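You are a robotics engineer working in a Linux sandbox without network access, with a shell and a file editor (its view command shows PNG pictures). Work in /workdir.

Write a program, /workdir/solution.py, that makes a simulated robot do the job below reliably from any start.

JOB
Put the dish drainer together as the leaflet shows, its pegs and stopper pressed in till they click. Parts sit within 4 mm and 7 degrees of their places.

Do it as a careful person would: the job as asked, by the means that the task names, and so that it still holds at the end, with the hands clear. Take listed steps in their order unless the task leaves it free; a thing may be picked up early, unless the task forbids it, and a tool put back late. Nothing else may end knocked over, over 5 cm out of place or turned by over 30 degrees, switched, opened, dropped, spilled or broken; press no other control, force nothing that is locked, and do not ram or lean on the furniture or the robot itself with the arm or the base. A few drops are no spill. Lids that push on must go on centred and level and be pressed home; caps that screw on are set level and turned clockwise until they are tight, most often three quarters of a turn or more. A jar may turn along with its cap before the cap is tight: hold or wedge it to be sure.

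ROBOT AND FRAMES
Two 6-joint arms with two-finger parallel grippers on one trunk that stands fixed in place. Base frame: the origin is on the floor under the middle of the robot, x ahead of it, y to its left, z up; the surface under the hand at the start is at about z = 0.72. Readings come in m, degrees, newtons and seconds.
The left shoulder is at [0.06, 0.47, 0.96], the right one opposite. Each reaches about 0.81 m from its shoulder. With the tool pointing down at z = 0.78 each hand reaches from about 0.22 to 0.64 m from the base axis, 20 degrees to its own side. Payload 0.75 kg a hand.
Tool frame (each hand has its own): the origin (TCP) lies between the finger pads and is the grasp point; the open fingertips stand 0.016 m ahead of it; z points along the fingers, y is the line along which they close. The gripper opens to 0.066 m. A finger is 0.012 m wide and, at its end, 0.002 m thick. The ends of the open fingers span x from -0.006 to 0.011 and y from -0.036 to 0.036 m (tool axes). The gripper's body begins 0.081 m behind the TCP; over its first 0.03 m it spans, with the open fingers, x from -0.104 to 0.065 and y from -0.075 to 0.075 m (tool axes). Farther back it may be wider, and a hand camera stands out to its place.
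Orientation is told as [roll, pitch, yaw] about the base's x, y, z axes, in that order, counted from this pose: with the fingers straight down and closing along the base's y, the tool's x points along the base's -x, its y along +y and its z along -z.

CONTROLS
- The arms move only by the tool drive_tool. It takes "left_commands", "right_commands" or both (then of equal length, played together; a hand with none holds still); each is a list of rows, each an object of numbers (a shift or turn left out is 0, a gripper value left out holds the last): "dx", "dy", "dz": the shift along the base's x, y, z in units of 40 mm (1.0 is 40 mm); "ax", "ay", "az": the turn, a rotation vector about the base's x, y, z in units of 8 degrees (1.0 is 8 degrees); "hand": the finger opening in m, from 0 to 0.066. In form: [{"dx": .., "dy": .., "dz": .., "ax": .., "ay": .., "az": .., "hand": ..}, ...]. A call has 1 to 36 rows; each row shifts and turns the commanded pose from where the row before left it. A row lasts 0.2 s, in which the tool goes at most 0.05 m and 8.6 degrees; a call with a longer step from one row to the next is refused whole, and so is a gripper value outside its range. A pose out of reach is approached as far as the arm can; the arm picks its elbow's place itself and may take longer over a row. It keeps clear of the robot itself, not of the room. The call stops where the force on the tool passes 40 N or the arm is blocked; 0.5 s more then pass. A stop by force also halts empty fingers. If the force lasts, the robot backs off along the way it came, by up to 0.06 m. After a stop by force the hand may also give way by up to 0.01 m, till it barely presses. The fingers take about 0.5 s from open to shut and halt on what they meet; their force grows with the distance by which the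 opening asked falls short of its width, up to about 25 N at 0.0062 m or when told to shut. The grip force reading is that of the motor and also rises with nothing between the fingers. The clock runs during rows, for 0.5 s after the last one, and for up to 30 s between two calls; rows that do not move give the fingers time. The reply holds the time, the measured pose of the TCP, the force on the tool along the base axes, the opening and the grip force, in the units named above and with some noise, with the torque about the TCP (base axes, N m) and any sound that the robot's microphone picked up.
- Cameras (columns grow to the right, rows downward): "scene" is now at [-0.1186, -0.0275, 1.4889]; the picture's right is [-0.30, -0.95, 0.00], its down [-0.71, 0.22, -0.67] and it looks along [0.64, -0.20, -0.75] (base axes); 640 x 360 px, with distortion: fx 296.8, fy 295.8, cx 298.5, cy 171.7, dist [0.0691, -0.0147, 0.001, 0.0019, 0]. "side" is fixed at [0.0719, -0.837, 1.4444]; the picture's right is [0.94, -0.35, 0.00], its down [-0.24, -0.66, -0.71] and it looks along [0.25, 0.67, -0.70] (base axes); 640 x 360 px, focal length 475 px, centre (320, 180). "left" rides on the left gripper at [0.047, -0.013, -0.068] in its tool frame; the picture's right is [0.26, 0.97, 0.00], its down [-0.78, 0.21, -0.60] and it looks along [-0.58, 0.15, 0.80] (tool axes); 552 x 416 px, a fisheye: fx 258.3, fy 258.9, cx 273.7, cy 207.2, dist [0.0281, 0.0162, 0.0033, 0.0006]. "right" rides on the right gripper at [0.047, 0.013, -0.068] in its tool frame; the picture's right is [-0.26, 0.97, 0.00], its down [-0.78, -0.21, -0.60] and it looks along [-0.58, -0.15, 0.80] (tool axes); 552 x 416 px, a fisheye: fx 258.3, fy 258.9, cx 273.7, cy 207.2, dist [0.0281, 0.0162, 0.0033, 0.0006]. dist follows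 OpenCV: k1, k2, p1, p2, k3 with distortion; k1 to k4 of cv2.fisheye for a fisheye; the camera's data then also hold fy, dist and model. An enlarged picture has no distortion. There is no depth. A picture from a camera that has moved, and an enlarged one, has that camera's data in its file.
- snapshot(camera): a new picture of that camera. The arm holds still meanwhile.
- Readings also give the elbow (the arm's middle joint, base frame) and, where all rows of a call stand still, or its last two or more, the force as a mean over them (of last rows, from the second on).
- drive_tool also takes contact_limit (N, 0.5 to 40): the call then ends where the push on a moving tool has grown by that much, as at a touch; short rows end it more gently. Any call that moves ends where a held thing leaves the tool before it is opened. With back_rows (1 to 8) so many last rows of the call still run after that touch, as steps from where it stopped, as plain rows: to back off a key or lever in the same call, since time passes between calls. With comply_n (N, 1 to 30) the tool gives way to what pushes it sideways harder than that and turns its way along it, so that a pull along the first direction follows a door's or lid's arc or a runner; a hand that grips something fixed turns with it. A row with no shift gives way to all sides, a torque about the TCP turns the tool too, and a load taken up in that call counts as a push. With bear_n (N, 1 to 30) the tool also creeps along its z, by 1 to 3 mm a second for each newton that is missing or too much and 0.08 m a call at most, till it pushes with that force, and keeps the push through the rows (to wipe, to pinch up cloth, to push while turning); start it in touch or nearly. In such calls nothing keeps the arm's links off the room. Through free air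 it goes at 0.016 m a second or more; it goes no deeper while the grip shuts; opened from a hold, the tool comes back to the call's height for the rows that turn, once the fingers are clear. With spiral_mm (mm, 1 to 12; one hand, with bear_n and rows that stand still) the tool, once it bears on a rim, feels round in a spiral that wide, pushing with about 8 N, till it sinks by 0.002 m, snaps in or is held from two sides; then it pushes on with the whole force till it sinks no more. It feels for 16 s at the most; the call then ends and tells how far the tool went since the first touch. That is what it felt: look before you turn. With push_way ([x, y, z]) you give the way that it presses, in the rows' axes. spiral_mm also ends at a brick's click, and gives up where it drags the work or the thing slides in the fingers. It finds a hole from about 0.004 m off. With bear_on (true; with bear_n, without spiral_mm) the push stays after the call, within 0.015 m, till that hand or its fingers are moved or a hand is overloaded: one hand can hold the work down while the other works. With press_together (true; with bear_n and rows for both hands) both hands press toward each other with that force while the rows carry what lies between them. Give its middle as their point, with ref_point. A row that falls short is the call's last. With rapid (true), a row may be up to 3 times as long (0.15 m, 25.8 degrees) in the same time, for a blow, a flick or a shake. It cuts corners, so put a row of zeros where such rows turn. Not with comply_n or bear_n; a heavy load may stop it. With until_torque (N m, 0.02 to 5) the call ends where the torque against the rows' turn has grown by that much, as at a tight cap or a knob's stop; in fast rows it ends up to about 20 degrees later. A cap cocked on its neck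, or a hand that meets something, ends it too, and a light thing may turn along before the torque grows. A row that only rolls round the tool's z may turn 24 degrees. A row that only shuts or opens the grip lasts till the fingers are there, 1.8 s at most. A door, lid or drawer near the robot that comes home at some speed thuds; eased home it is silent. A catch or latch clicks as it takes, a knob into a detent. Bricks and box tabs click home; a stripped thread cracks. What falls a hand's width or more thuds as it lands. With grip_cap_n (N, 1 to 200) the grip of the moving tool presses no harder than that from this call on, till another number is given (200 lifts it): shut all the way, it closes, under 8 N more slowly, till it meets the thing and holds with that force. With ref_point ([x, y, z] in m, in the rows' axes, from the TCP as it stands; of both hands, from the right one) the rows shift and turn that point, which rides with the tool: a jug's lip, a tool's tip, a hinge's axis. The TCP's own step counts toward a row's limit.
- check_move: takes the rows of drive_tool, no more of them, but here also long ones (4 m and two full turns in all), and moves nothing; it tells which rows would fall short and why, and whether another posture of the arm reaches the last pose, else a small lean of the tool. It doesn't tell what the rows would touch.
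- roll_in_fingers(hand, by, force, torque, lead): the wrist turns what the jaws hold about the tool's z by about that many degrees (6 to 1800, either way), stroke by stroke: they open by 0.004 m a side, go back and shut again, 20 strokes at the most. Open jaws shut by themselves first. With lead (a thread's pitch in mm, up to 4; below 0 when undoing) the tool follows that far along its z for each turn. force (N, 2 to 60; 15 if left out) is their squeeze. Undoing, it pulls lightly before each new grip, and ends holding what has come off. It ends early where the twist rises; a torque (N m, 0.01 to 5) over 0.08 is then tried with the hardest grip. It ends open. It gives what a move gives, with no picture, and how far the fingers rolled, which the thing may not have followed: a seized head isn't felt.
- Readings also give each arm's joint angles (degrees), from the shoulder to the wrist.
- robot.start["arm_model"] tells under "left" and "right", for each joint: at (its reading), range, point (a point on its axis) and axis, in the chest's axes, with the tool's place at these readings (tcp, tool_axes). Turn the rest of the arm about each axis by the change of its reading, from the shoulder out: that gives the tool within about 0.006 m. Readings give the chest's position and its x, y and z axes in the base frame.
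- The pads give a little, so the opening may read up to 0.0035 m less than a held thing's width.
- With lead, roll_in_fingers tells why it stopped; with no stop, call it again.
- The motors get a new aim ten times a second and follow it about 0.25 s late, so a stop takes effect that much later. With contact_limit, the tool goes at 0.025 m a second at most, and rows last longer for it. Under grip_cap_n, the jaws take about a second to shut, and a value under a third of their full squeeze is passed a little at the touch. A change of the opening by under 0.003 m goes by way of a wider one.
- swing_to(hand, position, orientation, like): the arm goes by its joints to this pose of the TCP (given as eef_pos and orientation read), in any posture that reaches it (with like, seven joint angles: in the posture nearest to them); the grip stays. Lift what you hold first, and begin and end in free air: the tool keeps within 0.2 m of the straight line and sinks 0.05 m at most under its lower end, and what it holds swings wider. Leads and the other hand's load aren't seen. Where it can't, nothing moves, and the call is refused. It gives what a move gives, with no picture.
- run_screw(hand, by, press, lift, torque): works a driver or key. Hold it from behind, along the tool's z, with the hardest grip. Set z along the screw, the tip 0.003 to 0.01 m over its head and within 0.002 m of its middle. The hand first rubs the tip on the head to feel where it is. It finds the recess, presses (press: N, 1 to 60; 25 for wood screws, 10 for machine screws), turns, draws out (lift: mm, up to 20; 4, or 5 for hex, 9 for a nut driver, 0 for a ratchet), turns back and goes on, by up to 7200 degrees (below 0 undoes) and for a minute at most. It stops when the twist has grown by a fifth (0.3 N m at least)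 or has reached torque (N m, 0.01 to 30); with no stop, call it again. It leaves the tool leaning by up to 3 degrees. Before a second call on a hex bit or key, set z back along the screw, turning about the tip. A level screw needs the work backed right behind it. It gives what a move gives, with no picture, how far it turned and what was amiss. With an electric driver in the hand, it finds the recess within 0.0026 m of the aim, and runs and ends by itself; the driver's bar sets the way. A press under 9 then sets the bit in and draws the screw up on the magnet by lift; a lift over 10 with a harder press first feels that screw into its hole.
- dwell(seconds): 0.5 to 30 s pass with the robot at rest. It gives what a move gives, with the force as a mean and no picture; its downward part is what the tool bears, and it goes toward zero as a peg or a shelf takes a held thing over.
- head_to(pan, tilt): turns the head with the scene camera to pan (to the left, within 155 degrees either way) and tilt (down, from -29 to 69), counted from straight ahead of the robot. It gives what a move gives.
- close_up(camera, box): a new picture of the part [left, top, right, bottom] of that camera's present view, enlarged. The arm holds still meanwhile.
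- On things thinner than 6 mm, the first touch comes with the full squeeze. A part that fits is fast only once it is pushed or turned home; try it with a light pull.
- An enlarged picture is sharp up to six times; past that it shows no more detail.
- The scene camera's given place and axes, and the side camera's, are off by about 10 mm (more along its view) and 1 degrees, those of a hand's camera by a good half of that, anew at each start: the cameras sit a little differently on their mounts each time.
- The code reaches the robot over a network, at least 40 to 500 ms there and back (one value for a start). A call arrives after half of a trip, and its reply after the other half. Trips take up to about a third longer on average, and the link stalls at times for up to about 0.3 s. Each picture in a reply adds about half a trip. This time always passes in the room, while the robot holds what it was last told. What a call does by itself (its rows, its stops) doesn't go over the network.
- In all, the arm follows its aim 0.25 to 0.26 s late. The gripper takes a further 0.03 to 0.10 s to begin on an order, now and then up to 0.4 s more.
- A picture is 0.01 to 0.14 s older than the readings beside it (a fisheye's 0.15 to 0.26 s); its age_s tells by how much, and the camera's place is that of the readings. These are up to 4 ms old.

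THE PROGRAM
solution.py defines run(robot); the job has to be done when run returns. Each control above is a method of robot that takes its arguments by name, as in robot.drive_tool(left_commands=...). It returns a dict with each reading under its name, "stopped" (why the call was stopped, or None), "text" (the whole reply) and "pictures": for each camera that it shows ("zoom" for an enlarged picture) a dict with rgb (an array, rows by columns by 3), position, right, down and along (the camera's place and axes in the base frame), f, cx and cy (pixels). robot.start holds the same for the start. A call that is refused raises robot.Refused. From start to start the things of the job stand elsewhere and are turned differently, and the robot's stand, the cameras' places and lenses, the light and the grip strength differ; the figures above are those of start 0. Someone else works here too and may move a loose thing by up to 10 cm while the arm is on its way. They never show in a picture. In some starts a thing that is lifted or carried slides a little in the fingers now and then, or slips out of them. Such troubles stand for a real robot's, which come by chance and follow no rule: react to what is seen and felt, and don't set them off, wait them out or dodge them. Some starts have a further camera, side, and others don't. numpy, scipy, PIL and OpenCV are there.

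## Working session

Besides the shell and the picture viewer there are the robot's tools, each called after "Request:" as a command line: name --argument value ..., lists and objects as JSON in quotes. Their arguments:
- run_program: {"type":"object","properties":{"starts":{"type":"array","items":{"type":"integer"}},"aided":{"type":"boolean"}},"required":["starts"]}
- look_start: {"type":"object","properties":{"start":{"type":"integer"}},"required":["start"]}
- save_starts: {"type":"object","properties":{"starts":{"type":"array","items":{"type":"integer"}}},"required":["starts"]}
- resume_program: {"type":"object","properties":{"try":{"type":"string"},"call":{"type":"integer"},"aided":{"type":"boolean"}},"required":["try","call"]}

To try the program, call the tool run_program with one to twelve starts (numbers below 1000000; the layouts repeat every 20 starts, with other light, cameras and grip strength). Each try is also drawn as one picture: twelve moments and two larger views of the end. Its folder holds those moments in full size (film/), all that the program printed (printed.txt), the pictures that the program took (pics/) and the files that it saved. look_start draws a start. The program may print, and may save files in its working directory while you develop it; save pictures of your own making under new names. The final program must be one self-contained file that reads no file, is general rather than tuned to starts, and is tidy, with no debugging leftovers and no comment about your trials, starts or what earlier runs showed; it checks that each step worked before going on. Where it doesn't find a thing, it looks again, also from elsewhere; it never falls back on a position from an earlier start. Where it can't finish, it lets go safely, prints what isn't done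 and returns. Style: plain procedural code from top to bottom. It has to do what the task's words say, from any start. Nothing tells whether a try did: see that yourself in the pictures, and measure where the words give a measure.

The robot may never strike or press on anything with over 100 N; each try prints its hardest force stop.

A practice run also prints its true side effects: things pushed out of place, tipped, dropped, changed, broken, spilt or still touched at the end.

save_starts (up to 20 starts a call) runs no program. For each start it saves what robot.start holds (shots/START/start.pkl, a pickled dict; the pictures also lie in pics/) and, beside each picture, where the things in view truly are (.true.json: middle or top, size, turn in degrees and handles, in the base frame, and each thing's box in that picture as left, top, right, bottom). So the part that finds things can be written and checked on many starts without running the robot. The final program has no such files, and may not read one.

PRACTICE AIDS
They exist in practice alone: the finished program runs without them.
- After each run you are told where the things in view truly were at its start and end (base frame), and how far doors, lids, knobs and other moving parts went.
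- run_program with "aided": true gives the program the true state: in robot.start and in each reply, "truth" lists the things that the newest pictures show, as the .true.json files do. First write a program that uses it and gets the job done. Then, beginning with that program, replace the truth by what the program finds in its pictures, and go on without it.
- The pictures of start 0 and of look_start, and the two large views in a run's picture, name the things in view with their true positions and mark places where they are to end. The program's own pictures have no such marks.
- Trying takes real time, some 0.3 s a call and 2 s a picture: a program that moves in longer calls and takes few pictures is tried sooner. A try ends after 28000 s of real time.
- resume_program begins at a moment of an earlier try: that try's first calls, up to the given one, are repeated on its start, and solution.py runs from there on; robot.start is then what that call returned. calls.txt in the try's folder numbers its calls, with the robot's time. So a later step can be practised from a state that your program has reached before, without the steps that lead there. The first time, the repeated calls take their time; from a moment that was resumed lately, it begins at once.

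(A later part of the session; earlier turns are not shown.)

```bash
cd /workdir && cat src/f_*.py src/g_*.py
```

```text
# ---------------------------------------------------------------- what the program believes
# The poses of the robot, its cameras and the parts, and the errors of the arms' readings, are
# the unknowns of one Kalman filter that every picture corrects.

VALUES, SLOTS, PARTS, FIXTURES = {}, {}, {}, []
DRIFT = np.array([.25, .25, .3, .5, .5, .5]) * DEG


def pose_spread(shift, turn, lever=(0, 0, 0)):
    """The root of a pose's covariance, where it turns about a point at lever from its origin."""
    root = spread(np.broadcast_to(shift, 3) * MM, np.broadcast_to(turn, 3) * DEG)
    root[:3] += np.cross(lever, root[3:].T).T
    return root


def doubt(name, root):
    STATE['cov'][SLOTS[name], SLOTS[name]] += root @ root.T


def believe(name, value, root):
    """Sets an unknown afresh."""
    if name not in SLOTS:
        cov = STATE.get('cov', np.zeros((0, 0)))
        SLOTS[name] = slice(len(cov), len(cov) + len(root))
        STATE['cov'] = np.pad(cov, (0, len(root)))
    VALUES[name] = value
    STATE['cov'][SLOTS[name]] = STATE['cov'][:, SLOTS[name]] = 0
    doubt(name, root)


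def doubt_tray(shift, turn):
    """The tray may have slid: seen from it, the robot and all loose parts have then moved as one."""
    root = np.zeros((len(STATE['cov']), 6))
    for name in ['robot'] + [n for n, part in PARTS.items() if part['known'] and not part['seat'] and not holder_of(n)]:
        root[SLOTS[name]] = pose_spread((shift, shift, 0), (0, 0, turn), -VALUES[name][:3, 3])
    STATE['cov'] += root @ root.T


def corrected(x):
    values = dict(VALUES)
    for name, slot in SLOTS.items():
        if x[slot].any():
            values[name] = nudged(values[name], x[slot]) if values[name].ndim == 2 else values[name] + x[slot]
    return values


def start_beliefs(start):
    take_readings(start)
    believe('robot', np.eye(4), pose_spread(0, 0))
    believe('scene camera', np.eye(4), pose_spread(12, 1.2))
    for hand in HANDS:
        mount = inv(chain(hand, ARMS[hand]['q'])[0]) @ camera_pose(start['pictures'][hand])
        ARMS[hand].update(mount=mount, learnt=np.zeros((2, 6)), looked=ARMS[hand]['q'], holds=None)
        believe(hand + ' camera', mount, pose_spread(4.5, .6))
        believe(hand + ' tool', np.eye(4), pose_spread(3, 1.2))
        believe(hand + ' joints', np.zeros(12), spread(np.array([1.2, 1, 1.2, 3, 2.5, 2.5, 0, .08, .15, 1.5, 1.5, 0]) * DEG))
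        believe(hand + ' drift', np.zeros(6), spread(DRIFT))


def joint_errors(hand, q, values):
    joints = values[hand + ' joints']
    return joints[:6] + joints[6:] * loads(hand, q) + values[hand + ' drift']


def arm_poses(hand, q=None, values=VALUES):
    """Where the tool and the forearm truly are when the joints read q."""
    q = ARMS[hand]['q'] if q is None else q
    tool, forearm = chain(hand, q + joint_errors(hand, q, values))[:2]
    return values['robot'] @ tool @ values[hand + ' tool'], values['robot'] @ forearm


def tool_pose(hand, q=None):
    return arm_poses(hand, q)[0]


def joints_for(hand, T):
    """The readings at which the tool truly is at T; of many poses at once, less exactly."""
    true = solve_joints(hand, inv(VALUES['robot']) @ T @ inv(VALUES[hand + ' tool']))
    if true.ndim > 1:
        return true - joint_errors(hand, ARMS[hand]['q'], VALUES)
    return true - joint_errors(hand, true - joint_errors(hand, true, VALUES), VALUES)


def holder_of(name):
    return next((hand for hand in HANDS if ARMS[hand]['holds'] == name), None)


def place(name):
    """A part's pose in the world. While it is held, its unknown is its pose in the hand."""
    hand = holder_of(name)
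    return tool_pose(hand) @ VALUES[name] if hand else VALUES[name]


def hand_bodies(hand, tool, opening):
    bodies = {f'{hand} finger {side}': (FINGERS[side], tool @ pose(EY * side * opening / 2)) for side in (1, -1)}
    return {**bodies, hand + ' palm': (PALMS[hand], tool)}


def world(values=VALUES):
    """The pose of each camera, and the shape and pose of each body."""
    cameras = dict(scene=values['robot'] @ STATE['head'] @ values['scene camera'])
    bodies = dict(tray=(SHAPES['tray'], np.eye(4)), board=(BOARD, np.eye(4)))
    bodies.update({f'holder {i}': fixture for i, fixture in enumerate(FIXTURES)})
    bodies.update({name: (SHAPES[part['kind']], values[name]) for name, part in PARTS.items() if part['known']})
    for hand in HANDS:
        tool, forearm = arm_poses(hand, values=values)
        cameras[hand] = tool @ values[hand + ' camera']
        bodies.update(hand_bodies(hand, tool, ARMS[hand]['opening']))
        bodies[hand + ' forearm'] = FOREARM, forearm
        name = ARMS[hand]['holds']
        if name:
            bodies[name] = bodies[name][0], tool @ values[name]
    return cameras, bodies


def let_time_pass():
    """The readings' errors change as the joints move, and no picture is quite exact."""
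    for hand in HANDS:
        arm, slot = ARMS[hand], SLOTS[hand + ' drift']
        moved = abs(arm['q'] - arm['looked'])
        kept = np.exp(-(moved + .25 * moved.max()) / (20 * DEG))
        VALUES[hand + ' drift'] = VALUES[hand + ' drift'] * kept
        STATE['cov'][slot] *= kept[:, None]
        STATE['cov'][:, slot] *= kept
        doubt(hand + ' drift', spread(np.hypot(DRIFT * np.sqrt(1 - kept ** 2), .01 * DEG)))
        doubt(hand + ' camera', pose_spread(.03, .02))
        arm['looked'] = arm['q']
    doubt('scene camera', pose_spread(.03, .003))


def take_picture(camera, points=None):
    """A picture of a camera, enlarged round the given points of the world."""
    full = STATE['robot'].start['pictures'][camera]
    size = np.array(full['rgb'].shape[1::-1])
    low, high = np.zeros(2), size
    if points is not None:
        uv = np.clip(project(full, apply(inv(world()[0][camera]), points)), 0, size)
        half = np.clip(np.ptp(uv, axis=0) / 2 + 5, size / 12, size / 2)
        middle = np.clip((uv.min(0) + uv.max(0)) / 2, half, size - half)
        low, high = middle - half, middle + half
    if camera != 'scene' and ((high - low) / size).max() > .7:
        pic = STATE['robot'].snapshot(camera=camera)['pictures'][camera]
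    else:
        frame = [int(v) for v in (*low, *high)]
        pic = STATE['robot'].close_up(camera=camera, box=frame)['pictures']['zoom']
    if camera != 'scene':
        ARMS[camera]['q'] = solve_joints(camera, camera_pose(pic) @ inv(ARMS[camera]['mount']))
    return dict(pic, camera=camera)


def setting(pics, names):
    """The scene as a function of the unknowns, and the root of that share of their covariance which shows in it."""
    def scene(x):
        cameras, bodies = world(corrected(x))
        return ([cameras[pic['camera']] for pic in pics],
                [bodies[name] for name in names] + [body for name, body in bodies.items() if name not in names])

    def poses(x):
        cameras, bodies = scene(x)
        return [inv(camera) @ T for camera in cameras for _, T in bodies[:len(names)]]

    cov = STATE['cov']
    now = poses(np.zeros(len(cov)))
    H = np.zeros((6 * len(now), len(cov)))
    hands = {pic['camera'] for pic in pics} | {holder_of(name) for name in names}
    for name, slot in SLOTS.items():
        if name == 'robot' or name in names or name.split()[0] in hands:
            for i in range(slot.start, slot.stop):
                moved = poses(1e-5 * (np.arange(len(cov)) == i))
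                H[:, i] = np.concatenate([difference(a, b) for a, b in zip(moved, now)]) / 1e-5
    H *= np.tile([1, 1, 1, .1, .1, .1], len(now))[:, None]
    variances, axes = np.linalg.eigh(H @ cov @ H.T)
    keep = variances > (.02 * MM) ** 2
    return scene, cov @ H.T @ axes[:, keep] / np.sqrt(variances[keep])


def match(pics, names):
    """Fits the named bodies to the pictures: close by, by a search, and one after the other, till it goes well."""
    scene, root = setting(pics, names)
    wanted = list(range(len(names)))

    def one_by_one():
        x, narrowed = np.zeros(len(root)), root
        for k in wanted:
            for i, pic in enumerate(pics):
                def single(dx):
                    cameras, bodies = scene(x + dx)
                    return cameras[i:i + 1], bodies
                step = fit([pic], single, narrowed, [k])
                if step['share'][0] > .5 and step['good'][0] > 25:
                    x, narrowed = x + step['x'], step['root']
        return x

    def goes_well(result):
        return all(t['good'].mean() > (.45 if names[t['thing']] == 'tray' else .62) or len(t['good']) < 40
                   for t in result['terms']) and result['odd'] < 4 and result['share'].min() > .55

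    best = fit(pics, scene, root, wanted, False)
    if not goes_well(best) or best['share'].max() < .8:
        best = max(best, fit(pics, scene, root, wanted), key=lambda r: r['good'].sum())
    if not goes_well(best) and len(pics) * len(names) > 1:
        best = max(best, fit(pics, scene, root, wanted, False, one_by_one()), key=lambda r: r['good'].sum())
    return dict(best, before=root)


def accept(result):
    VALUES.update(corrected(result['x']))
    cov = STATE['cov'] - result['before'] @ result['before'].T + result['root'] @ result['root'].T
    STATE['cov'] = (cov + cov.T) / 2


def absorb(pics, names):
    """Corrects the beliefs by the pictures, unless a body in plain view isn't where it should be.

    Gives for each name whether the body was 'seen', 'hidden' or 'amiss'."""
    let_time_pass()
    verdict = dict.fromkeys(names, 'hidden')
    while names:
        result = match(pics, names)
        merit = result['share'] * np.minimum(1, result['good'] / 20)
        worst = merit.argmin()
        if merit[worst] >= .5:
            accept(result)
            return {**verdict, **dict.fromkeys(names, 'seen')}
        if result['seen'][worst] > (120 if names[worst] == 'tray' else 45):
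            return {**verdict, names[worst]: 'amiss'}
        names = [name for name in names if name != names[worst]]
    return verdict


# ---------------------------------------------------------------- finding the parts

KIT = dict(cup=1, rail=2, divider=1, peg=3, hoop=6, stopper=1)
ROUND = 'stopper', 'peg'
TEAL_PARTS = 'stopper', 'peg', 'cup'
REFUTED = []
COARSENESS = dict(cup=8, rail=8, divider=4, peg=4, hoop=4, stopper=2)

# The tilts (about its x and y, in degrees) at which each kind of part can rest; the first is upright.
RESTS = dict(cup=[(0, 0), (90, 0), (0, 90), (180, 0)], rail=[(0, 0), (0, 90)], divider=[(0, 0), (0, 90)],
             peg=[(0, 0), (90, 0)], hoop=[(0, 0), (90, 0)], stopper=[(0, 0), (47, 0), (113, 0)])


def kind_of(name):
    return PARTS[name]['kind']


def corners(name, margin=0.0):
    """The corners of a box round a part."""
    body = SHAPES[kind_of(name)]
    return apply(place(name), box(body['middle'], np.ptp(body['points'], axis=0) + 2 * margin))


def part_spread(kind, T, shift, turn, point=None):
    """Doubt about a part's pose T, which turns about a point of the part; a round part's spin doesn't matter."""
    turns = np.broadcast_to(turn, 3) * [1, 1, kind not in ROUND]
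    return np.kron(np.eye(2), T[:3, :3]) @ pose_spread(shift, turns, SHAPES[kind]['middle'] if point is None else point)


def doubt_part(name, shift, turn):
    hand = holder_of(name)
    doubt(name, part_spread(kind_of(name), VALUES[name], shift, turn, ARMS[hand]['grip']['point'] if hand else None))


def resting_poses(kind, tilt, step):
    """A part at rest over the origin, turned by steps that move its ends about so far."""
    body, R = SHAPES[kind], rot(np.multiply([*tilt, 0], DEG))
    points, middle = body['points'] @ R.T, R @ body['middle']
    span = 2 * np.pi if any(tilt) else 0 if kind in ROUND else np.pi
    n = int(span * np.linalg.norm((points - middle)[:, :2], axis=1).max() / step) + 1
    return [turned(EZ * span * k / n) @ pose(-np.r_[middle[:2], points[:, 2].min()], R) for k in range(n)]


def with_holder(kind, T, shapes=SHAPES):
    """A part's body, and the holder without which it could not stand up."""
    return [(shapes[kind], T)] + ([(HOLDERS[kind], T)] if kind in HOLDERS and T[2, 2] > .95 else [])


def shows_teal(pic, camera, spot):
    uv = project(pic, apply(inv(camera), box(spot + [0, 0, .06], (.14, .14, .12))))
    (left, top), (right, bottom) = (np.clip(v, 0, 1e4).astype(int) for v in (uv.min(0), uv.max(0)))
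    return (hues(smoothed(pic)[top:bottom:2, left:right:2])[1] > .12).sum() > 10


def likely_poses(pic, kind, poses, spots, shrink):
    """The best shifts of these poses in a square round each spot, by their match of edges, best first."""
    camera, found = world()[0][pic['camera']], []
    n = 160 // shrink + 1
    steps = np.stack(np.meshgrid(*[np.linspace(-.07, .07, n)] * 2), -1).reshape(-1, 2)
    motions = view_motions(lambda x: ([camera], [(None, pose([*x, 0]))]), 2, [0])
    for spot in spots:
        if kind in TEAL_PARTS and not shows_teal(pic, camera, spot):
            continue
        for T in poses:
            terms = edge_terms([pic], [camera], with_holder(kind, shifted(T, spot), SOUGHT), motions, 50)
            if terms and len(terms[0]['uv']) >= 25:
                score = (map_scores(terms[0], steps, shrink) / len(terms[0]['uv'])).reshape(n, n)
                peaks = np.flatnonzero(score == cv2.dilate(score, np.ones((5, 5))))
                found += [(score.flat[k], T, spot + [*steps[k], 0]) for k in peaks[np.argsort(-score.flat[peaks])[:4]]]
    return (shifted(T, d) for _, T, d in sorted(found, key=lambda row: -row[0]))


def lowered(kind, T, eye):
    """The pose moved along the line of sight till the part rests on the table, the board or the tray."""
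    ray = apply(T, SHAPES[kind]['middle']) - eye
    for height in np.arange(TABLE, FLOOR + MM, MM):
        U = shifted(T, ray * height / ray[2])
        if clearance(SURROUNDINGS, apply(U, SHAPES[kind]['cloud'])).min() > -.7 * MM:
            break
    return U


def over_tray(points):
    return (abs(points[:, :2]) < [.11, .16]).all(1).any()


def overlaps(kind, T, bodies):
    cloud = apply(T, SHAPES[kind]['cloud'])
    return any((clearance(body, apply(inv(U), cloud)) < 0).mean() > .15 for body, U in bodies if body is not BOARD)


def greyer_share(term):
    """The share of an outline at which the inside is less yellow than the outside."""
    inside, outside = (hues(cv2.remap(smoothed(term['pic']), (term['uv'] + d * term['normal'])[None].astype(np.float32),
                                      None, cv2.INTER_LINEAR))[2] for d in (2, -2.5))
    return (inside < outside - .025).mean()


def tried_pose(pic, kind, T):
    """How well a part fits the picture near this pose, and its fitted pose; no merit at all where it can't be."""
    cameras, bodies = world()
    camera, own, others = cameras[pic['camera']], with_holder(kind, T), [*bodies.values(), (LEAFLET, np.eye(4))]
    below = apply(T, SHAPES[kind]['middle']) * [1, 1, 0] + [0, 0, 2 * TABLE]
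    if (len(own) > 1 and (over_tray(apply(T, own[1][0]['points'])) or T[2, 3] < TABLE / 2)
            or clearance(SURROUNDINGS, below[None])[0] > 0 or overlaps(kind, T, others)
            or len(visible_samples(pic, camera, own + others, 0, 100)) < 35):
        return 0, T
    root = part_spread(kind, T, 4, (1, 1, 4) if len(own) > 1 else 7)
    root[2] *= .1 if len(own) > 1 else .5
    result = fit([pic], lambda x: ([camera], with_holder(kind, nudged(T, x)) + others), root, [0])
    merit = result['share'][0] * min(1, result['good'][0] / 50)
    if kind in ('hoop', 'divider') and result['terms']:
        merit = (merit + greyer_share(result['terms'][0])) / 2
    return max(merit, .01), nudged(T, result['x'])


def missing(kind):
    return [name for name, part in PARTS.items() if part['kind'] == kind and not part['known']]


def note_part(name, T, eye):
    """From one side only, a loose part's distance is less sure than its direction."""
    kind = kind_of(name)
    upright = len(with_holder(kind, T)) > 1
    ray = np.r_[unit(T[:3, 3] - eye), 0, 0, 0] * (3 if upright else 7) * MM
    believe(name, T, np.c_[part_spread(kind, T, 2, 1.2 if upright else 3.5), ray])
    PARTS[name].update(known=True, seat=None)
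    if upright and not overlaps(kind, T, FIXTURES):
        FIXTURES.append((HOLDERS[kind], pose(T[:3, 3] * [1, 1, 0], turn_between(T[:3, 2], EZ) @ T[:3, :3])))


def is_near(kind, T, poses):
    points = box(SHAPES[kind]['middle'], .06)
    return any(np.linalg.norm(apply(T, points) - apply(U, points), axis=1).max() < 14 * MM for U in poses)


def find_kind(pic, kind, tilts, spots):
    """Looks round these spots for the parts of one kind whose place isn't known.

    A clear match is taken at once; of the others the best, unless a closer look has refuted it."""
    shrink, eye, doubtful = COARSENESS[kind], world()[0][pic['camera']][:3, 3], []
    for tilt in tilts:
        tried, count = [], 0
        poses = resting_poses(kind, tilt, 1.5 * shrink * MM) if missing(kind) else []
        for T in islice(likely_poses(pic, kind, poses, spots, shrink), 500):
            if not missing(kind) or count >= 10 + 2 * len(missing(kind)):
                break
            T = lowered(kind, T, eye)
            if not is_near(kind, T, tried):
                merit, U = tried_pose(pic, kind, T)
                tried += [T, U]
                count += merit > 0
                if merit > (.9 if kind == 'divider' else .8):
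                    note_part(missing(kind)[0], U, eye)
                elif merit > .55 and not overlaps(kind, U, REFUTED):
                    doubtful.append((merit, U))
    for merit, T in sorted(doubtful, key=lambda row: -row[0]):
        if missing(kind) and not overlaps(kind, T, world()[1].values()):
            note_part(missing(kind)[0], T, eye)


def find_parts(pic, spots, fallen=False):
    for kind in KIT:
        find_kind(pic, kind, RESTS[kind] if fallen or kind == 'stopper' else RESTS[kind][:1], spots)


def table_spots():
    """The middles of squares that cover what the arms can reach of the table."""
    spots = apply(VALUES['robot'], [[x, y, 0] for x in np.arange(.2, .8, .14) for y in np.arange(-.56, .6, .14)])
    return spots * [1, 1, 0]


def survey_picture():
    """A sharp picture of the whole table, put together from enlarged ones of the head camera."""
    view = STATE['robot'].start['pictures']['scene']
    places = [(int(view['cx']) - 262 + 125 * i, int(view['cy']) - 118 + 78 * j) for j in range(3) for i in range(4)]
    tiles = [STATE['robot'].close_up(camera='scene', box=[left, top, left + 149, top + 84]) for left, top in places]
    return dict(mosaic([tile['pictures']['zoom'] for tile in tiles]), camera='scene')


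def find_tray(pic):
    """Makes the tray's frame the world's."""
    STATE['head'] = camera_pose(pic)
    VALUES['robot'] = pose([0, 0, -.72 + TABLE])
    spots = [spot for spot in table_spots() if .3 < spot[0] < .7 and abs(spot[1]) < .2]
    poses = likely_poses(pic, 'tray', [turned(EZ * a * DEG) for a in range(-28, 29, 4)], spots, 8)
    camera = world()[0]['scene']
    results = [(fit([pic], lambda x: ([camera], [(SHAPES['tray'], nudged(T, x))]), pose_spread(8, 2), [0]), T)
               for T in islice(poses, 6)]
    result, T = max(results, key=lambda row: row[0]['share'][0])
    T = nudged(T, result['x'])
    T = pose(T[:3, 3], turn_between(T[:3, 2], EZ) @ T[:3, :3])
    believe('robot', inv(T) @ VALUES['robot'], pose_spread((10, 10, 2), (.15, .15, 1.5)))
    return absorb([pic], ['tray'])['tray'] == 'seen'
```

```bash
cd /workdir && cat src/h_*.py src/z_*.py
```

```text
# ---------------------------------------------------------------- ways to hold the parts

def grips(point, closing, approach, depth, width, gap, cost):
    """The two grips, with the hand either way round, whose pads meet point at depth along the tool's z."""
    rows = []
    for y in (unit(closing), -unit(closing)):
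        R = np.c_[np.cross(y, approach), y, approach]
        T = pose(np.array(point) * MM - R @ [1 * MM, 0, depth * MM], R)
        rows.append(dict(T=T, point=np.array(point) * MM, width=width * MM,
                         opening=min((width + 2 * gap) * MM, WIDE), cost=cost))
    return rows


def leaning(axis, tilt):
    return rot(np.multiply(axis, tilt * DEG)) @ -EZ


def round_grips(places, tilts):
    rows = []
    for a in np.arange(24) * 15 * DEG:
        across = about(2, a) @ EY
        for height, width, gap, depth, cost in places:
            for tilt in tilts:
                rows += grips((0, 0, height), across, leaning(across, tilt), depth, width, gap, cost + (tilt / 45) ** 2)
    return rows


def all_grips(kind):
    rows = []
    if kind == 'stopper':
        rows = round_grips([(19, 14.8, 8, 9, 0)], (0, 12, 24, 36)) + round_grips([(21, 15, 8, 11, .5)], (48, 60, 72, 84))
    if kind == 'peg':
        rows = round_grips([(112, 13.9, 8, 4, 0)], (0, 15, 30, 40, 50, 60, 75, 90))
        rows += round_grips([(z, 11.6, 8, 4, .6) for z in (92, 72)], (40, 50, 60, 75, 90))
        rows += round_grips([(50, 11.6, 8, 4, .6)], (60, 90, 120))
    if kind == 'rail':
        for y in range(-90, 91, 15):
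            for tilt in range(-50, 51, 10):
                rows += grips((0, y, 12.5 + abs(tilt) / 14), EX, leaning(EX, tilt), 16, 24, 8,
                              (y / 45) ** 2 + (tilt / 40) ** 2)
    if kind == 'hoop':
        for roll in range(-50, 51, 10):
            for pitch in range(-50, 51, 10):
                approach = rot(EX * roll * DEG) @ leaning(EY, pitch)
                for x in (-12, 0, 12):
                    rows += grips((x, 0, 95), np.cross(approach, EX), approach, 7, 5, 8,
                                  (roll / 35) ** 2 + (pitch / 35) ** 2 + (x / 20) ** 2)
    if kind == 'cup':
        for tilt in range(-60, 61, 10):
            cost = (tilt / 40) ** 2
            for x in (-30, -15, 0, 15, 30):
                rows += grips((x, 0, 76), EY, leaning(EY, tilt), 16, 56, 5, cost + (x / 30) ** 2)
            for side in (1, -1):
                for x in (-25, 25):
                    rows += grips((x, 26.65 * side, 80), EY, leaning(EY, tilt), 16, 2.7, 7, cost + 1.5)
                rows += grips((48.65 * side, 0, 82), EX, leaning(EX, tilt), 16, 2.7, 7, cost + 2.5)
    if kind == 'divider':
        for tilt in range(-70, 71, 10):
            for y in (-12, 0, 12):
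                rows += grips((0, y, 98 + abs(tilt) / 20), EX, leaning(EX, tilt), 16, 2.7, 8,
                              (tilt / 40) ** 2 + (y / 25) ** 2)
            rows += grips((0, 0, 88), EY, leaning(EY, tilt), 14, 49, 7, (tilt / 40) ** 2 + 2.5)
    return [g for g in rows if clearance(PALMS['left'], apply(inv(g['T']), SHAPES[kind]['cloud'])).min() > 4 * MM]


GRIPS = {kind: all_grips(kind) for kind in SHAPES if kind != 'tray'}
BACK = 45 * MM


def alike(kind, T):
    """The poses in which a part looks the same as at T."""
    n = 24 if kind in ROUND else 2
    return np.array([T @ turned(EZ * 2 * np.pi * k / n) for k in range(n)])


def backed(T, distance):
    return T @ pose(-EZ * distance)


def raised(T, height):
    return pose(EZ * height) @ T


# ---------------------------------------------------------------- keeping clear of things

def cloud_of(bodies):
    return np.vstack([apply(T, body['cloud']) for body, T in bodies])


def obstacles(*left_out):
    """Points on all bodies but the large flat ones and those whose names begin with the given words."""
    bodies = world()[1]
    return cloud_of(b for name, b in bodies.items() if not f'{name} '.startswith(tuple(f'{w} ' for w in ('board', *left_out))))


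def gap_between(bodies, cloud, far=.03):
    """The least distance from these bodies to a cloud of points, the table, the board and the leaflet."""
    gap = far
    for body, T in bodies:
        near = cloud[((cloud - apply(T, body['middle'])) ** 2).sum(1) < (body['radius'] + far) ** 2]
        if len(near):
            gap = min(gap, clearance(body, apply(inv(T), near), far).min())
    corners = np.vstack([apply(T, body['points'][::len(body['points']) // 40 + 1]) for body, T in bodies])
    return min(gap, clearance(SURROUNDINGS, corners, far).min())


def hand_gap(hand, tool, opening, cloud):
    """How much room a hand has at a pose; its body needs more than its fingers."""
    *fingers, palm = hand_bodies(hand, tool, opening).values()
    gap = gap_between([palm], cloud) - 4 * MM
    return gap if gap < 0 else min(gap, gap_between(fingers, cloud))


def strain(hand, tools):
    """A cost that grows near the joints' limits and is endless beyond them."""
    q = joints_for(hand, tools)
    room = np.minimum(q - LOWEST, (HIGHEST - q)) / (np.array([20, 15, 22, 50, 20, 25]) * DEG)
    return np.where(room.min(-1) < 0, np.inf, 2 * (np.clip(1 - room, 0, 1) ** 2).sum(-1) + .03 * q[..., 5] ** 2)


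def station(hand, held, poses, rise, cloud):
    """A place where a part is taken or left: the cost of each grip in each of its poses there."""
    tools = np.asarray(poses)[None] @ np.array([g['T'] for g in held])[:, None]
    cost = strain(hand, tools) + .3 * (strain(hand, raised(tools, rise)) + strain(hand, backed(tools, BACK)))
    return dict(hand=hand, grips=held, poses=poses, tools=tools, cost=cost, rise=rise, cloud=cloud, checked={})


def crowding(place_, g, k):
    tool, grip = place_['tools'][g, k], place_['grips'][g]
    key = (tool * 1e4).round().astype(int).tobytes(), grip['opening']
    if key not in place_['checked']:
        gap = np.inf
        for T in (tool, backed(tool, BACK / 2), backed(tool, BACK), raised(tool, place_['rise'])):
            if gap > MM:
                gap = min(gap, hand_gap(place_['hand'], T, grip['opening'], place_['cloud']))
        place_['checked'][key] = max(0, 6 * MM / gap - 1) * .7 if gap > MM else np.inf
    return place_['checked'][key]


def best_pose(place_, g):
    """The cost and the index of the best pose for one grip at a station."""
    best = np.inf, 0
    for k in np.argsort(place_['cost'][g]):
        if place_['cost'][g, k] >= best[0]:
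            break
        best = min(best, (place_['cost'][g, k] + crowding(place_, g, k), k))
    return best


def best_grips(stations, most=1, limit=30.0):
    """The cheapest grips that work at all these stations, as (cost, index)."""
    own = np.array([g['cost'] for g in stations[0]['grips']])
    bound = own + sum(s['cost'].min(1) for s in stations)
    found = []
    for g in np.argsort(bound):
        if bound[g] >= (found[most - 1][0] if len(found) >= most else limit):
            break
        cost = own[g]
        for s in stations:
            cost += best_pose(s, g)[0] if cost < limit else 0
        if cost < limit:
            found = sorted(found + [(cost, g)])
    return found[:most]


def moving_bodies(hand, q, opening):
    tool, forearm = arm_poses(hand, q)
    bodies = [*hand_bodies(hand, tool, opening).values(), (FOREARM, forearm)]
    name = ARMS[hand]['holds']
    return bodies + ([(SHAPES[PARTS[name]['kind']], tool @ VALUES[name])] if name else [])


def find_path(hand, goal, opening):
    """Joint angles by way of which the arm gets to goal without touching anything."""
    start, cloud = ARMS[hand]['q'], obstacles(hand, ARMS[hand]['holds'])
    ends = [(tool_pose(hand, q)[:3, 3], gap_between(moving_bodies(hand, q, opening), cloud)) for q in (start, goal)]

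    def is_free(a, b):
        n = int(abs((b - a) * [3, 3, 2, 1, 1.3, .7]).max() / (4 * DEG)) + 2
        for t in RNG.permutation(n) + 1:
            bodies = moving_bodies(hand, a + (b - a) * t / n, opening)
            need = min([22 * MM] + [gap - 1.5 * MM + .12 * np.linalg.norm(bodies[2][1][:3, 3] - p) for p, gap in ends])
            if gap_between(bodies, cloud) < need:
                return False
        return True

    def lifted(q, height):
        """Straight up, or else by the shoulder and the elbow."""
        straight = joints_for(hand, raised(tool_pose(hand, q), height))
        fits = ((straight > LOWEST) & (straight < HIGHEST)).all() and abs(straight - q).max() < 1
        return straight if fits else q + height * np.array([0, -2.6, 1.2, 0, .6, 0])

    routes = [[]] + [[lifted((start + goal) / 2, h)] for h in (.04, .08)]
    routes += [[lifted(start, a), lifted(goal, b)] for a, b in
               sorted(((a, b) for a in (0, .04, .08, .13, .19) for b in (0, .04, .08, .13, .19)), key=sum)[1:]]
    for _ in range(150):
        vias = [lifted(q, RNG.uniform(0, .2)) for q in (start, goal)]
        routes.append([vias[0], np.mean(vias, 0) + RNG.normal([0, -15, 10, 0, 0, 0], 15) * DEG, vias[1]])
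    for vias in routes:
        points = [start, *(np.clip(q, LOWEST, HIGHEST) for q in vias), goal]
        if all(is_free(a, b) for a, b in zip(points, points[1:])):
            return points
    raise Trouble(f'no free way for the {hand} arm')


def travel(hand, goal, opening=None):
    """Takes the tool to a pose, round whatever is in the way."""
    points = find_path(hand, joints_for(hand, goal), max(opening or 0, ARMS[hand]['opening']))
    pace = .8 if ARMS[hand]['holds'] else 1.2
    follow(hand, np.vstack([joint_line(hand, a, b, pace) for a, b in zip(points, points[1:])
                            if abs(a - b).max() > 1e-4]), opening)


def straight_line(hand, start, goal, step):
    d = difference(goal, start)
    n = int(max(np.linalg.norm(d[:3]), np.linalg.norm(d[3:]) * .12) / step) + 1
    path = np.array([joints_for(hand, nudged(start, d * (k + 1) / n)) for k in range(n)])
    if (path[:, 2] < KINK + 3 * DEG).any() or abs(np.diff(np.vstack([joints_for(hand, start), path]), axis=0)).max() > .4:
        raise Trouble(f'the {hand} arm cannot reach there')
    return path


def glide(hand, goal, step=8 * MM, **options):
    """Takes the tool to a pose in a straight line."""
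    return follow(hand, straight_line(hand, tool_pose(hand), goal, step), **options)


def rest_pose(hand):
    return VALUES['robot'] @ pose([.33, .6 * SIDE[hand], 1.05], DOWN)


def park(hand):
    if np.linalg.norm(difference(tool_pose(hand), rest_pose(hand))[:3]) > .04:
        travel(hand, rest_pose(hand), None if ARMS[hand]['holds'] else WIDE)


def busy_space(hand, tools):
    """Points on an arm at the poses that it is about to take."""
    return cloud_of(body for T in tools for body in moving_bodies(hand, joints_for(hand, T), WIDE))


def make_way(hand, tools):
    """Parks the other arm if it is near these poses of this one."""
    other = OTHER[hand]
    bodies, cloud = moving_bodies(other, ARMS[other]['q'], WIDE), busy_space(hand, tools)
    if min(clearance(body, apply(inv(T), cloud), .08).min() for body, T in bodies) < .07:
        park(other)


def watch(hand, points, tool):
    """Puts this hand's camera where it sees the points from the side, while the other hand works at tool."""
    other, middle = OTHER[hand], points.mean(0)
    busy, cloud = busy_space(other, [tool, raised(tool, .05), tool_pose(other)]), obstacles(*HANDS, ARMS[other]['holds'])
    screens = [b for name, b in world()[1].items() if name.split()[0] not in HANDS and name != ARMS[other]['holds']]
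    screens += moving_bodies(other, joints_for(other, tool), ARMS[other]['opening'])[:4]
    head = world()[0]['scene'][:3, 3]
    tools = [tool_pose(hand)]
    for heading in np.arange(0, 360, 15) * DEG:
        for slope in np.array([30, 42, 55]) * DEG:
            for roll in np.arange(4) * 90 * DEG:
                R = about(2, heading) @ about(1, np.pi / 2 + slope) @ about(2, roll)
                tools += [pose(middle - R[:, 2] * d, R) @ inv(VALUES[hand + ' camera']) for d in (.27, .34, .42)]
    tools = np.array(tools)
    cameras = tools @ VALUES[hand + ' camera']
    sight = middle - cameras[:, :3, 3]
    cost = (strain(hand, tools) + 4 * (unit(sight) @ unit(middle - head)) ** 2 + 4 * np.linalg.norm(sight, axis=1)
            + 30 * (1 - (unit(sight) * cameras[:, :3, 2]).sum(1)) ** 1.5 + 1.0 * (np.arange(len(tools)) > 0))
    best = np.inf, None
    for k in np.argsort(cost):
        if cost[k] >= best[0]:
            break
        bodies = moving_bodies(hand, joints_for(hand, tools[k]), WIDE)
        if gap_between(bodies, cloud) < .028 or min(clearance(b, apply(inv(T), busy), .08).min() for b, T in bodies) < .07:
            continue
        hidden = sum(blocked(b, apply(inv(T), cameras[k, :3, 3]), apply(inv(T), points), .98, MM)
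                     for b, T in screens + bodies[:2])
        best = min(best, (cost[k] + 5 * (hidden > 0).mean(), k))
    if best[1] is None:
        park(hand)
    elif best[1]:
        travel(hand, tools[best[1]], WIDE)
    return best[1] is not None


# ---- development hooks
import pickle, time, os, sys, zlib
np.set_printoptions(precision=2, suppress=True, linewidth=220)
DEV = dict(n=0, pics=0, calls=0, log=[], t0=time.process_time(), clock=0)
class Spy:
    def __init__(s, r): s.r = r; s.start = r.start; s.Refused = r.Refused
    def __getattr__(s, n):
        def f(**kw):
            r = getattr(s.r, n)(**kw); DEV['calls'] += 1
            if 'clock' in r: DEV['clock'] = r['clock']
            if 'truth' in r: DEV['truth'] = list({(t['name'], tuple(np.round(t['centre'], 2))): t for t in (DEV.get('truth', []) if n == 'close_up' else []) + r['truth']}.values())
            if r.get('heard') or r.get('stopped'): say(n, 'HEARD', r.get('heard'), 'STOPPED', r.get('stopped'))
            for p in r.get('pictures', {}).values(): DEV['pics'] += 1; p['no'] = DEV['pics']
            DEV['log'].append((n, kw, {k: v for k, v in r.items() if k != 'pictures'}))
            return r
        return f
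def say(*a): print(f"[{DEV['calls']} {DEV['clock']:.0f}s]", *a, flush=True)
def devstate():
    return dict(V=dict(VALUES), S=dict(SLOTS), P=PARTS, F=[([k for k in HOLDERS if HOLDERS[k] is s][0], T) for s, T in FIXTURES], A=ARMS,
                ST={k: v for k, v in STATE.items() if k not in ('robot', 'survey', 'first survey')})
def devload(d):
    for a, b in ((VALUES, d['V']), (SLOTS, d['S']), (PARTS, d['P']), (ARMS, d['A'])): a.clear(); a.update(b)
    STATE.update(d['ST']); FIXTURES[:] = [(HOLDERS[k], T) for k, T in d['F']]
def meta(p): return {k: v for k, v in p.items() if k not in ('rgb', 'smooth') and not isinstance(k, tuple)}
def keep_look(n, pics, names):
    if DEV.get('save', True):
        os.makedirs('looks', exist_ok=True)
        jp = [cv2.imencode('.jpg', np.ascontiguousarray(p['rgb'][:, :, ::-1]), [1, 96, cv2.IMWRITE_JPEG_SAMPLING_FACTOR, cv2.IMWRITE_JPEG_SAMPLING_FACTOR_444])[1] for p in pics]
        open(f"looks/{n}.pkl", 'wb').write(zlib.compress(pickle.dumps(dict(devstate(), pics=[meta(p) for p in pics], jp=jp, names=names, truth=DEV.get('truth'))), 1))
_survey_picture = survey_picture
def survey_picture():
    p = _survey_picture(); DEV['s'] = DEV.get('s', 0) + 1; keep_look(f"s{DEV['s']}", [p], []); say('survey', DEV['s']); return p
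_absorb, _match, _follow = absorb, match, follow
def match(pics, names):
    r = _match(pics, names); DEV['res'].append((names, r)); return r
def absorb(pics, names, *a, **k):
    DEV['n'] += 1; DEV['res'] = []; t0 = time.process_time()
    if pics[0]['rgb'].shape[1] < 900: keep_look(DEV['n'], pics, names)
    before = {h: tool_pose(h) for h in HANDS}
    out = _absorb(pics, names, *a, **k)
    n, r = DEV['res'][0]
    s = ' '.join(f"{pics[t['view']]['camera'][0]}:{n[t['thing']].replace(' ','')}={t['good'].sum()}/{len(t['good'])}" for t in r['terms'])
    d = ' '.join(f"{h[0]}{np.linalg.norm(x[:3]) / MM:.1f}mm/{np.linalg.norm(x[3:]) / DEG:.2f}" for h in HANDS for x in [difference(tool_pose(h), before[h])] if any(p['camera'] == h for p in pics))
    say(f"L{DEV['n']}", s, f"odd {r['odd']:.1f}", d, ' '.join(f'{k}:{v.upper()}' for k, v in out.items() if v != 'seen'), f'{time.process_time() - t0:.1f}s')
    DEV['log'].append(('look', DEV['n'], {h: (ARMS[h]['q'], joint_errors(h, ARMS[h]['q'], VALUES), tool_pose(h)) for h in HANDS}))
    DEV['res'] = []
    return out
def follow(hand, path, *a, **k):
    q0 = ARMS[hand]['q']; l = ARMS[hand]['learnt'].copy(); out = _follow(hand, path, *a, **k)
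    DEV['log'].append(('follow', hand, (q0, np.array(path), ARMS[hand]['q'], l)))
    return out
_run = run
def run(robot):
    try: _run(Spy(robot))
    finally:
        pickle.dump(DEV['log'], open('log.pkl', 'wb')); say('cpu', round(time.process_time() - DEV['t0']))
```

```bash
cd /workdir && cat /tmp/x/i_act.py 2>/dev/null || cat src_old/i_act.py; echo -------; cat exp3.py; echo ------; cat exp4.py; echo -----; cat dev.py ed.py lk.py
```

```text
# ---------------------------------------------------------------- handling the parts

# For each kind of part: how far it goes down from its first touch, how far it must come up out
# of its holder, and the points on its lower end that have to find their way in.
FITS = dict(stopper=dict(depth=7 * MM, lift=25 * MM, feet=[[0, 0, 0]]),
            rail=dict(depth=13.5 * MM - FLOOR, lift=25 * MM, feet=[[0, .11, 0], [0, -.11, 0]]),
            hoop=dict(depth=17 * MM, lift=32 * MM, feet=[[.05, 0, 0], [-.05, 0, 0]]),
            peg=dict(depth=20 * MM, lift=32 * MM, feet=[[0, 0, 0]]),
            cup=dict(depth=18.9 * MM - FLOOR, lift=25 * MM, feet=[[.05, 0, 0], [-.05, 0, 0]]),
            divider=dict(depth=92 * MM, lift=32 * MM, feet=[[0, .024, 0], [0, -.024, 0]]))


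def kind_of(name):
    return PARTS[name]['kind']


def corners(name, margin=0.0, T=None):
    """The corners of a box round a part."""
    points = SHAPES[kind_of(name)]['points']
    return apply(place(name) if T is None else T,
                 box((points.min(0) + points.max(0)) / 2, np.ptp(points, axis=0) + 2 * margin))


def part_spread(name, shift, turn, point=None):
    """Doubt about a part's pose, in the frame of its unknown; a round part's spin doesn't matter."""
    T = VALUES[name]
    point = SHAPES[kind_of(name)]['points'].mean(0) if point is None else point
    turns = np.broadcast_to(turn, 3) * [1, 1, kind_of(name) not in ROUND]
    return np.kron(np.eye(2), T[:3, :3]) @ pose_spread(shift, turns, point)


def nearest_alike(kind, goal, T):
    """That pose of a part at its goal which is turned most nearly as T is."""
    if kind in ROUND:
        return pose(goal[:3, 3], turn_between(T[:3, 2], goal[:3, 2]) @ T[:3, :3])
    return max(alike(kind, goal), key=lambda U: U[:3, 0] @ T[:3, 0])


def set_fingers(hand, opening):
    rows = [dict(hand=float(opening))] + [dict(dz=0.0)] * 2
    return take_readings(STATE['robot'].drive_tool(**{hand + '_commands': rows}))


def peck(hand, goal, way, distance, step=2 * MM, free=True):
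    """Goes to a pose from some distance along way, so that every joint takes up its play before the end."""
    start = shifted(goal, way * distance)
    path = straight_line(hand, start, goal, step)
    change = path[-1] - joints_for(hand, start)
    slack = np.where(change > 0, 1, -1) * np.maximum(.35 * DEG - abs(change), 0)
    first = joints_for(hand, start) - slack
    clear = joints_for(hand, shifted(tool_pose(hand), way * max(0, (start - tool_pose(hand))[:3, 3] @ way)))
    path = path - np.outer(np.clip(1 - np.arange(1, len(path) + 1) / (.5 * len(path)), 0, 1), slack)
    return follow(hand, np.vstack([(ARMS[hand]['q'] + clear) / 2, clear, first, first, path]), free=free)


def see_part(name, cameras, also=(), margin=25 * MM, points=None):
    """Looks at a part; if it isn't quite where it should be, with more doubt about it."""
    pics = [take_picture(camera, corners(name, margin) if points is None else points) for camera in cameras]
    hand = holder_of(name)
    for shift, turn in ((0, 0), (2.5, 5), (6, 10)):
        doubt(name, part_spread(name, shift, turn, ARMS[hand]['grip']['point'] if hand else None))
        if name in absorb(pics, [*also, name]):
            return
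    raise Trouble(f'the {name} is not where it was')


def check_held(hand):
    arm = ARMS[hand]
    if not -5 * MM < arm['opening'] - arm['grip']['width'] < 3 * MM or arm['opening'] < .8 * MM:
        raise Trouble(f"the {arm['holds']} is not in the {hand} hand")


def pick_up(hand, name, grip):
    def target():
        return place(name) @ grip['T']

    make_way(hand, [target(), backed(target(), BACK)])
    travel(hand, backed(target(), BACK), grip['opening'])
    see_part(name, [hand, 'scene'])
    glide(hand, backed(target(), 22 * MM))
    see_part(name, [hand])
    for _ in range(3):
        peck(hand, target(), -target()[:3, 2], 20 * MM, 4 * MM)
        see_part(name, [hand])
        miss = difference(inv(target()) @ tool_pose(hand), np.eye(4))
        say('grasp miss', miss[:3] / MM, miss[3:] / DEG)
        if np.linalg.norm(miss[:3]) < 2 * MM and np.linalg.norm(miss[3:]) < 2 * DEG:
            break
    in_hand = inv(tool_pose(hand)) @ place(name)
    r = set_fingers(hand, 0)
    say('closed', ARMS[hand]['opening'], grip['width'], r[hand + '_finger_force'])
    ARMS[hand].update(holds=name, grip=grip)
    VALUES[name] = shifted(in_hand, -EY * apply(in_hand, grip['point'])[1])
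    believe(name, VALUES[name], part_spread(name, 1, 2.5, grip['point']))
    check_held(hand)
    glide(hand, raised(tool_pose(hand), FITS[kind_of(name)]['lift']), 4 * MM)
    check_held(hand)


def offset(name, goal):
    """How far each foot of a part is from where it would be at the goal."""
    feet, T = FITS[kind_of(name)]['feet'], place(name)
    return apply(T, feet) - apply(nearest_alike(kind_of(name), goal, T), feet)


def let_go(hand):
    arm = ARMS[hand]
    name, T = arm['holds'], place(arm['holds'])
    set_fingers(hand, arm['grip']['opening'])
    arm['holds'] = None
    VALUES[name] = T
    believe(name, T, part_spread(name, 1.2, 2))
    glide(hand, backed(tool_pose(hand), BACK), 6 * MM)


def push(hand, goal, force, rows=6):
    """Bears down with about this force while the tool is aimed at goal."""
    q0, q = ARMS[hand]['q'], joints_for(hand, goal)
    extra = jacobian(hand, q)[2] * -force / STIFFNESS
    way = np.sign(q - q0 + extra) * (abs(q - q0 + extra) > .1 * DEG)
    aims = [q0 + (q - q0 + extra) * t + lead(hand, q, way) for t in np.arange(1, rows + 1) / rows]
    text = send(hand, aims + aims[-1:] * 2)
    say('push', force, [l for l in text.split('\n') if hand + '_contact' in l or 'sound' in l.lower() or 'click' in l.lower() or 'hear' in l.lower()], difference(tool_pose(hand), goal) / np.r_[[MM] * 3, [DEG] * 3])
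    send(hand, [ARMS[hand]['q'] + lead(hand, ARMS[hand]['q'], 0)] * 2)
    return text


def insert(hand, name, goal, partners):
    kind = kind_of(name)
    depth, feet = FITS[kind]['depth'], FITS[kind]['feet']

    def tool_at(height):
        return raised(nearest_alike(kind, goal, place(name)), height) @ inv(VALUES[name])

    def have_a_look():
        check_held(hand)
        mouth = apply(raised(goal, depth), feet)
        points = np.vstack([corners(name, 8 * MM)] + [box(p, (.06, .06, .02)) for p in mouth])
        see_part(name, cameras, partners, points=points)
        say('offset', (offset(name, goal) - [0, 0, depth]).ravel() / MM, 'tilt', place(name)[:2, 2] / DEG)

    hover = raised(goal, depth + 15 * MM) @ inv(VALUES[name])
    spots = np.vstack([apply(raised(goal, depth + 4 * MM), feet) + d for d in box((0, 0, 0), (.02, .02, .004))])
    cameras = [hand, 'scene'] + [OTHER[hand]] * watch(OTHER[hand], spots, hover)
    travel(hand, hover)
    doubt(name, part_spread(name, .7, 1.5, ARMS[hand]['grip']['point']))
    have_a_look()
    peck(hand, tool_at(depth + 4 * MM), EZ, 8 * MM)
    for attempt in range(12):
        if attempt % 3 == 0:
            doubt(name, part_spread(name, .2, .5, ARMS[hand]['grip']['point']))
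            have_a_look()
        text = peck(hand, tool_at(depth - 5 * MM), EZ, 11 * MM, 1.5 * MM, False)
        say('peck', (offset(name, goal) - [0, 0, depth]).ravel() / MM, 'tilt', place(name)[:2, 2] / DEG, text.split('\n')[-1][:80])
        if offset(name, goal)[:, 2].max() < depth - 3 * MM:
            break
        if attempt % 3 == 2:
            doubt(name, part_spread(name, .2, .5, ARMS[hand]['grip']['point']))
            have_a_look()
            glide(hand, raised(tool_pose(hand), 5 * MM), 2 * MM)
    doubt(name, part_spread(name, .2, .5, ARMS[hand]['grip']['point']))
    have_a_look()
    text = glide(hand, tool_at(-2 * MM), 2.5 * MM, free=False)
    say('down', offset(name, goal).ravel() / MM, text.split('\n')[-1][:80])
    for force in (6, 12, 20) if kind in ROUND else (3,):
        text = push(hand, tool_at(-MM), force)
        say('after', offset(name, goal).ravel() / MM)
        if 'click' in text:
            break
    doubt(name, part_spread(name, 1, 1, ARMS[hand]['grip']['point']))
    have_a_look()
    let_go(hand)
    see_part(name, cameras, partners)
    say('END', name, offset(name, goal).ravel() / MM, 'tilt', place(name)[:2, 2] / DEG)
-------


def survey_picture():
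    view = STATE['robot'].start['pictures']['scene']
    spots = [(int(view['cx']) - 262 + 125 * i, int(view['cy']) - 118 + 78 * j) for j in range(3) for i in range(4)]
    tiles = [STATE['robot'].close_up(camera='scene', box=[l, t, l + 149, t + 84])['pictures']['zoom'] for l, t in spots]
    return dict(mosaic(tiles), camera='scene')


def calibrate(hand):
    s = SIDE[hand]
    for p, yaw, tilt, w in (((-.12, .17, .17), 0, 0, 66), ((-.1, .12, .16), 40, 20, 40), ((-.03, .12, .17), -50, 25, 18)):
        travel(hand, pose(np.multiply(p, [1, s, 1]), about(2, -50 * s * DEG) @ about(1, -tilt * DEG) @ about(2, yaw * s * DEG) @ DOWN), w * MM)
        pic = take_picture(hand)
        absorb([pic], [hand + ' finger 1', hand + ' finger -1'])
        absorb([pic], ['tray'])
    park(hand)


KIND = {'bamboo rail': ('rail', 12), 'plate hoop': ('hoop', 49), 'glass peg': ('peg', 62), 'cup divider': ('divider', 56), 'cutlery cup': ('cup', 47.5), 'drain stopper': ('stopper', 14.4)}


def run(robot):
    STATE['robot'] = robot
    start_beliefs(robot.start)
    for hand in HANDS:
        swing(hand, solve_joints(hand, pose([.33, .6 * SIDE[hand], 1.05], DOWN)))
    robot.head_to(pan=-3, tilt=52)
    m = survey_picture()
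    STATE['head'] = camera_pose(m)
    th = {(t['name'], tuple(t['centre'])): t for t in DEV['truth'] + robot.start['truth']}.values()
    B = np.add([t['centre'] for t in th if t['name'] == 'cup divider'][0], [.05, .245, 0]); B[2] = .73
    believe('robot', pose(-B), pose_spread((8, 8, 2), (.15, .15, .5)))
    absorb([m], ['tray'])
    del m
    for t in th:
        if t['name'] in KIND:
            k, z = KIND[t['name']]; n = f"{k} {sum(p['kind'] == k for p in PARTS.values()) + 1}"
            T = pose(t['centre'] - B, about(2, t['yaw'] * DEG + (np.pi / 2 if k in ('rail', 'divider', 'cup') else 0))) @ pose([0, 0, -z * MM])
            PARTS[n] = dict(kind=k, known=True); VALUES[n] = T; believe(n, T, part_spread(n, 1, 2))
            if k in HOLDERS: FIXTURES.append((HOLDERS[k], T))
    for hand in HANDS:
        calibrate(hand)
    done = []
    def goals():
        yield 'stopper', pose([*DRAIN, .006]), ['tray']
        for c in CHANNELS[::-1]: yield 'rail', pose([*c, FLOOR]), ['tray']
        rails = [n for n in done if 'rail' in n]
        for y in HOLES[:2]: yield 'hoop', pose(np.mean([apply(nearest_alike('rail', place(n), np.eye(4)), [0, y, .007]) for n in rails], 0)), ['tray'] + rails
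        for c in SOCKETS[1::-1]: yield 'peg', pose([*c, .005]), ['tray']
        yield 'cup', pose([*RECESS, FLOOR]), ['tray']
        yield 'divider', place('cup 1') @ pose([0, 0, .003]), ['tray', 'cup 1']
    for kind, G, partners in goals():
        best = (30, None)
        for h in HANDS:
            for n in PARTS:
                if kind_of(n) == kind and n not in done:
                    cl = obstacles(*HANDS, n); b = station(h, GRIPS[kind], alike(kind, G), FITS[kind]['depth'] + .015, cl)
                    r = best_grips([station(h, GRIPS[kind], [place(n)], .03, cl), b], 1, best[0])
                    if r: best = (r[0][0], h, n, GRIPS[kind][r[0][1]], b['poses'][best_pose(b, r[0][1])[1]])
        cost, h, n, g, G = best
        say('=====', n, h, round(cost, 2), g['point'], g['T'][:3, 2])
        try:
            pick_up(h, n, g)
            insert(h, n, G, partners)
        except Trouble as e:
            say('TROUBLE', e)
            if ARMS[h]['holds']: let_go(h)
        done.append(n)
        say([(t['centre'] - B) / MM for t in DEV['truth'] if KIND.get(t['name'], [0])[0] == kind and np.linalg.norm((t['centre'] - B - G[:3, 3])[:2]) < .03])
    for h in HANDS: park(h)
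------


def run(robot):
    STATE['robot'] = robot
    start_beliefs(robot.start)
    for hand in HANDS:
        swing(hand, solve_joints(hand, pose([.33, .6 * SIDE[hand], 1.05], DOWN)))
    robot.head_to(pan=-3, tilt=52)
    survey_picture()
-----
import glob,sys,time
import numpy as np
np.set_printoptions(precision=2,suppress=True,linewidth=200)
from ld import *
import truthlib
def use(*names):
    g=sys._getframe(1).f_globals
    for n in names:
        f=glob.glob(f'/workdir/src/{n}_*.py')[0]; exec(compile(open(f).read(),f,'exec'),g)
def draw(pic,terms,s=1):
    im=cv2.resize(np.ascontiguousarray(pic['rgb'][:,:,::-1]),None,fx=s,fy=s,interpolation=cv2.INTER_CUBIC)
    for t in terms:
        if t['pic'] is pic:
            for i,u in enumerate(t['uv']):
                g=t['good'][i] if 'good' in t else True
                if 'miss' in t: u=u+t['normal'][i]*(t['offset'][i]-t['miss'][i])
                cv2.circle(im,tuple(np.round(((u+.5)*s-.5)*4).astype(int).tolist()),3,(0,255,0) if g else (0,0,255),-1,cv2.LINE_AA,2)
    return im
def show(ims,cols=2,scale=1): mont(ims,cols,'/workdir/pics/a.png',scale)
def sub(f,a,b,n=1):
    s=open(f).read(); assert s.count(a)>=1,(f,a); open(f,'w').write(s.replace(a,b) if n==0 else s.replace(a,b,n))
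def cut(f,start,end,new):
    s=open(f).read(); i=s.index(start); j=s.index(end,i) if end else len(s); open(f,'w').write(s[:i]+new+s[j:])
import glob
A,B,C,D,E,F,G,H,I,J,K,Z=[(glob.glob(f'/workdir/src/{c}_*.py') or [None])[0] for c in 'abcdefghijkz']
# python lk.py RUN n1 n2 ... : redo logged looks and draw them
from dev import *
import zlib
def run(r): pass
use(*[f[4] for f in sorted(glob.glob('src/[a-y]_*.py'))],'z')
DEV['save']=False
def load(runname,n):
    d=pickle.loads(zlib.decompress(open(glob.glob(f'/workdir/runs/{runname}*')[0]+f'/looks/{n}.pkl','rb').read()));devload(d)
    return [dict(p,rgb=cv2.imdecode(j,1)[:,:,::-1].copy()) for p,j in zip(d['pics'],d['jp'])],d['names']
def redo(runname,n,W=640):
    pics,names=load(runname,n);DEV['n']=n-1;keep=[]
    global _match
    m0=_match
    def m(p,nm): r=m0(p,nm);keep.append(r);return r
    _match=m;absorb(pics,names);_match=m0
    ims=[]
    for p in pics:
        s=min(W/p['rgb'].shape[1],W*.75/p['rgb'].shape[0]) if p['rgb'].shape[1]<900 else 1
        im=draw(p,keep[0]['terms'],s);cv2.putText(im,f"{n} {p['camera']}",(3,14),0,.5,(0,255,255),1);ims.append(im)
    return ims
if __name__=='__main__':
    ims=[i for n in sys.argv[2:] for i in redo(sys.argv[1],int(n))]
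    show(ims,min(3,len(ims)))
```

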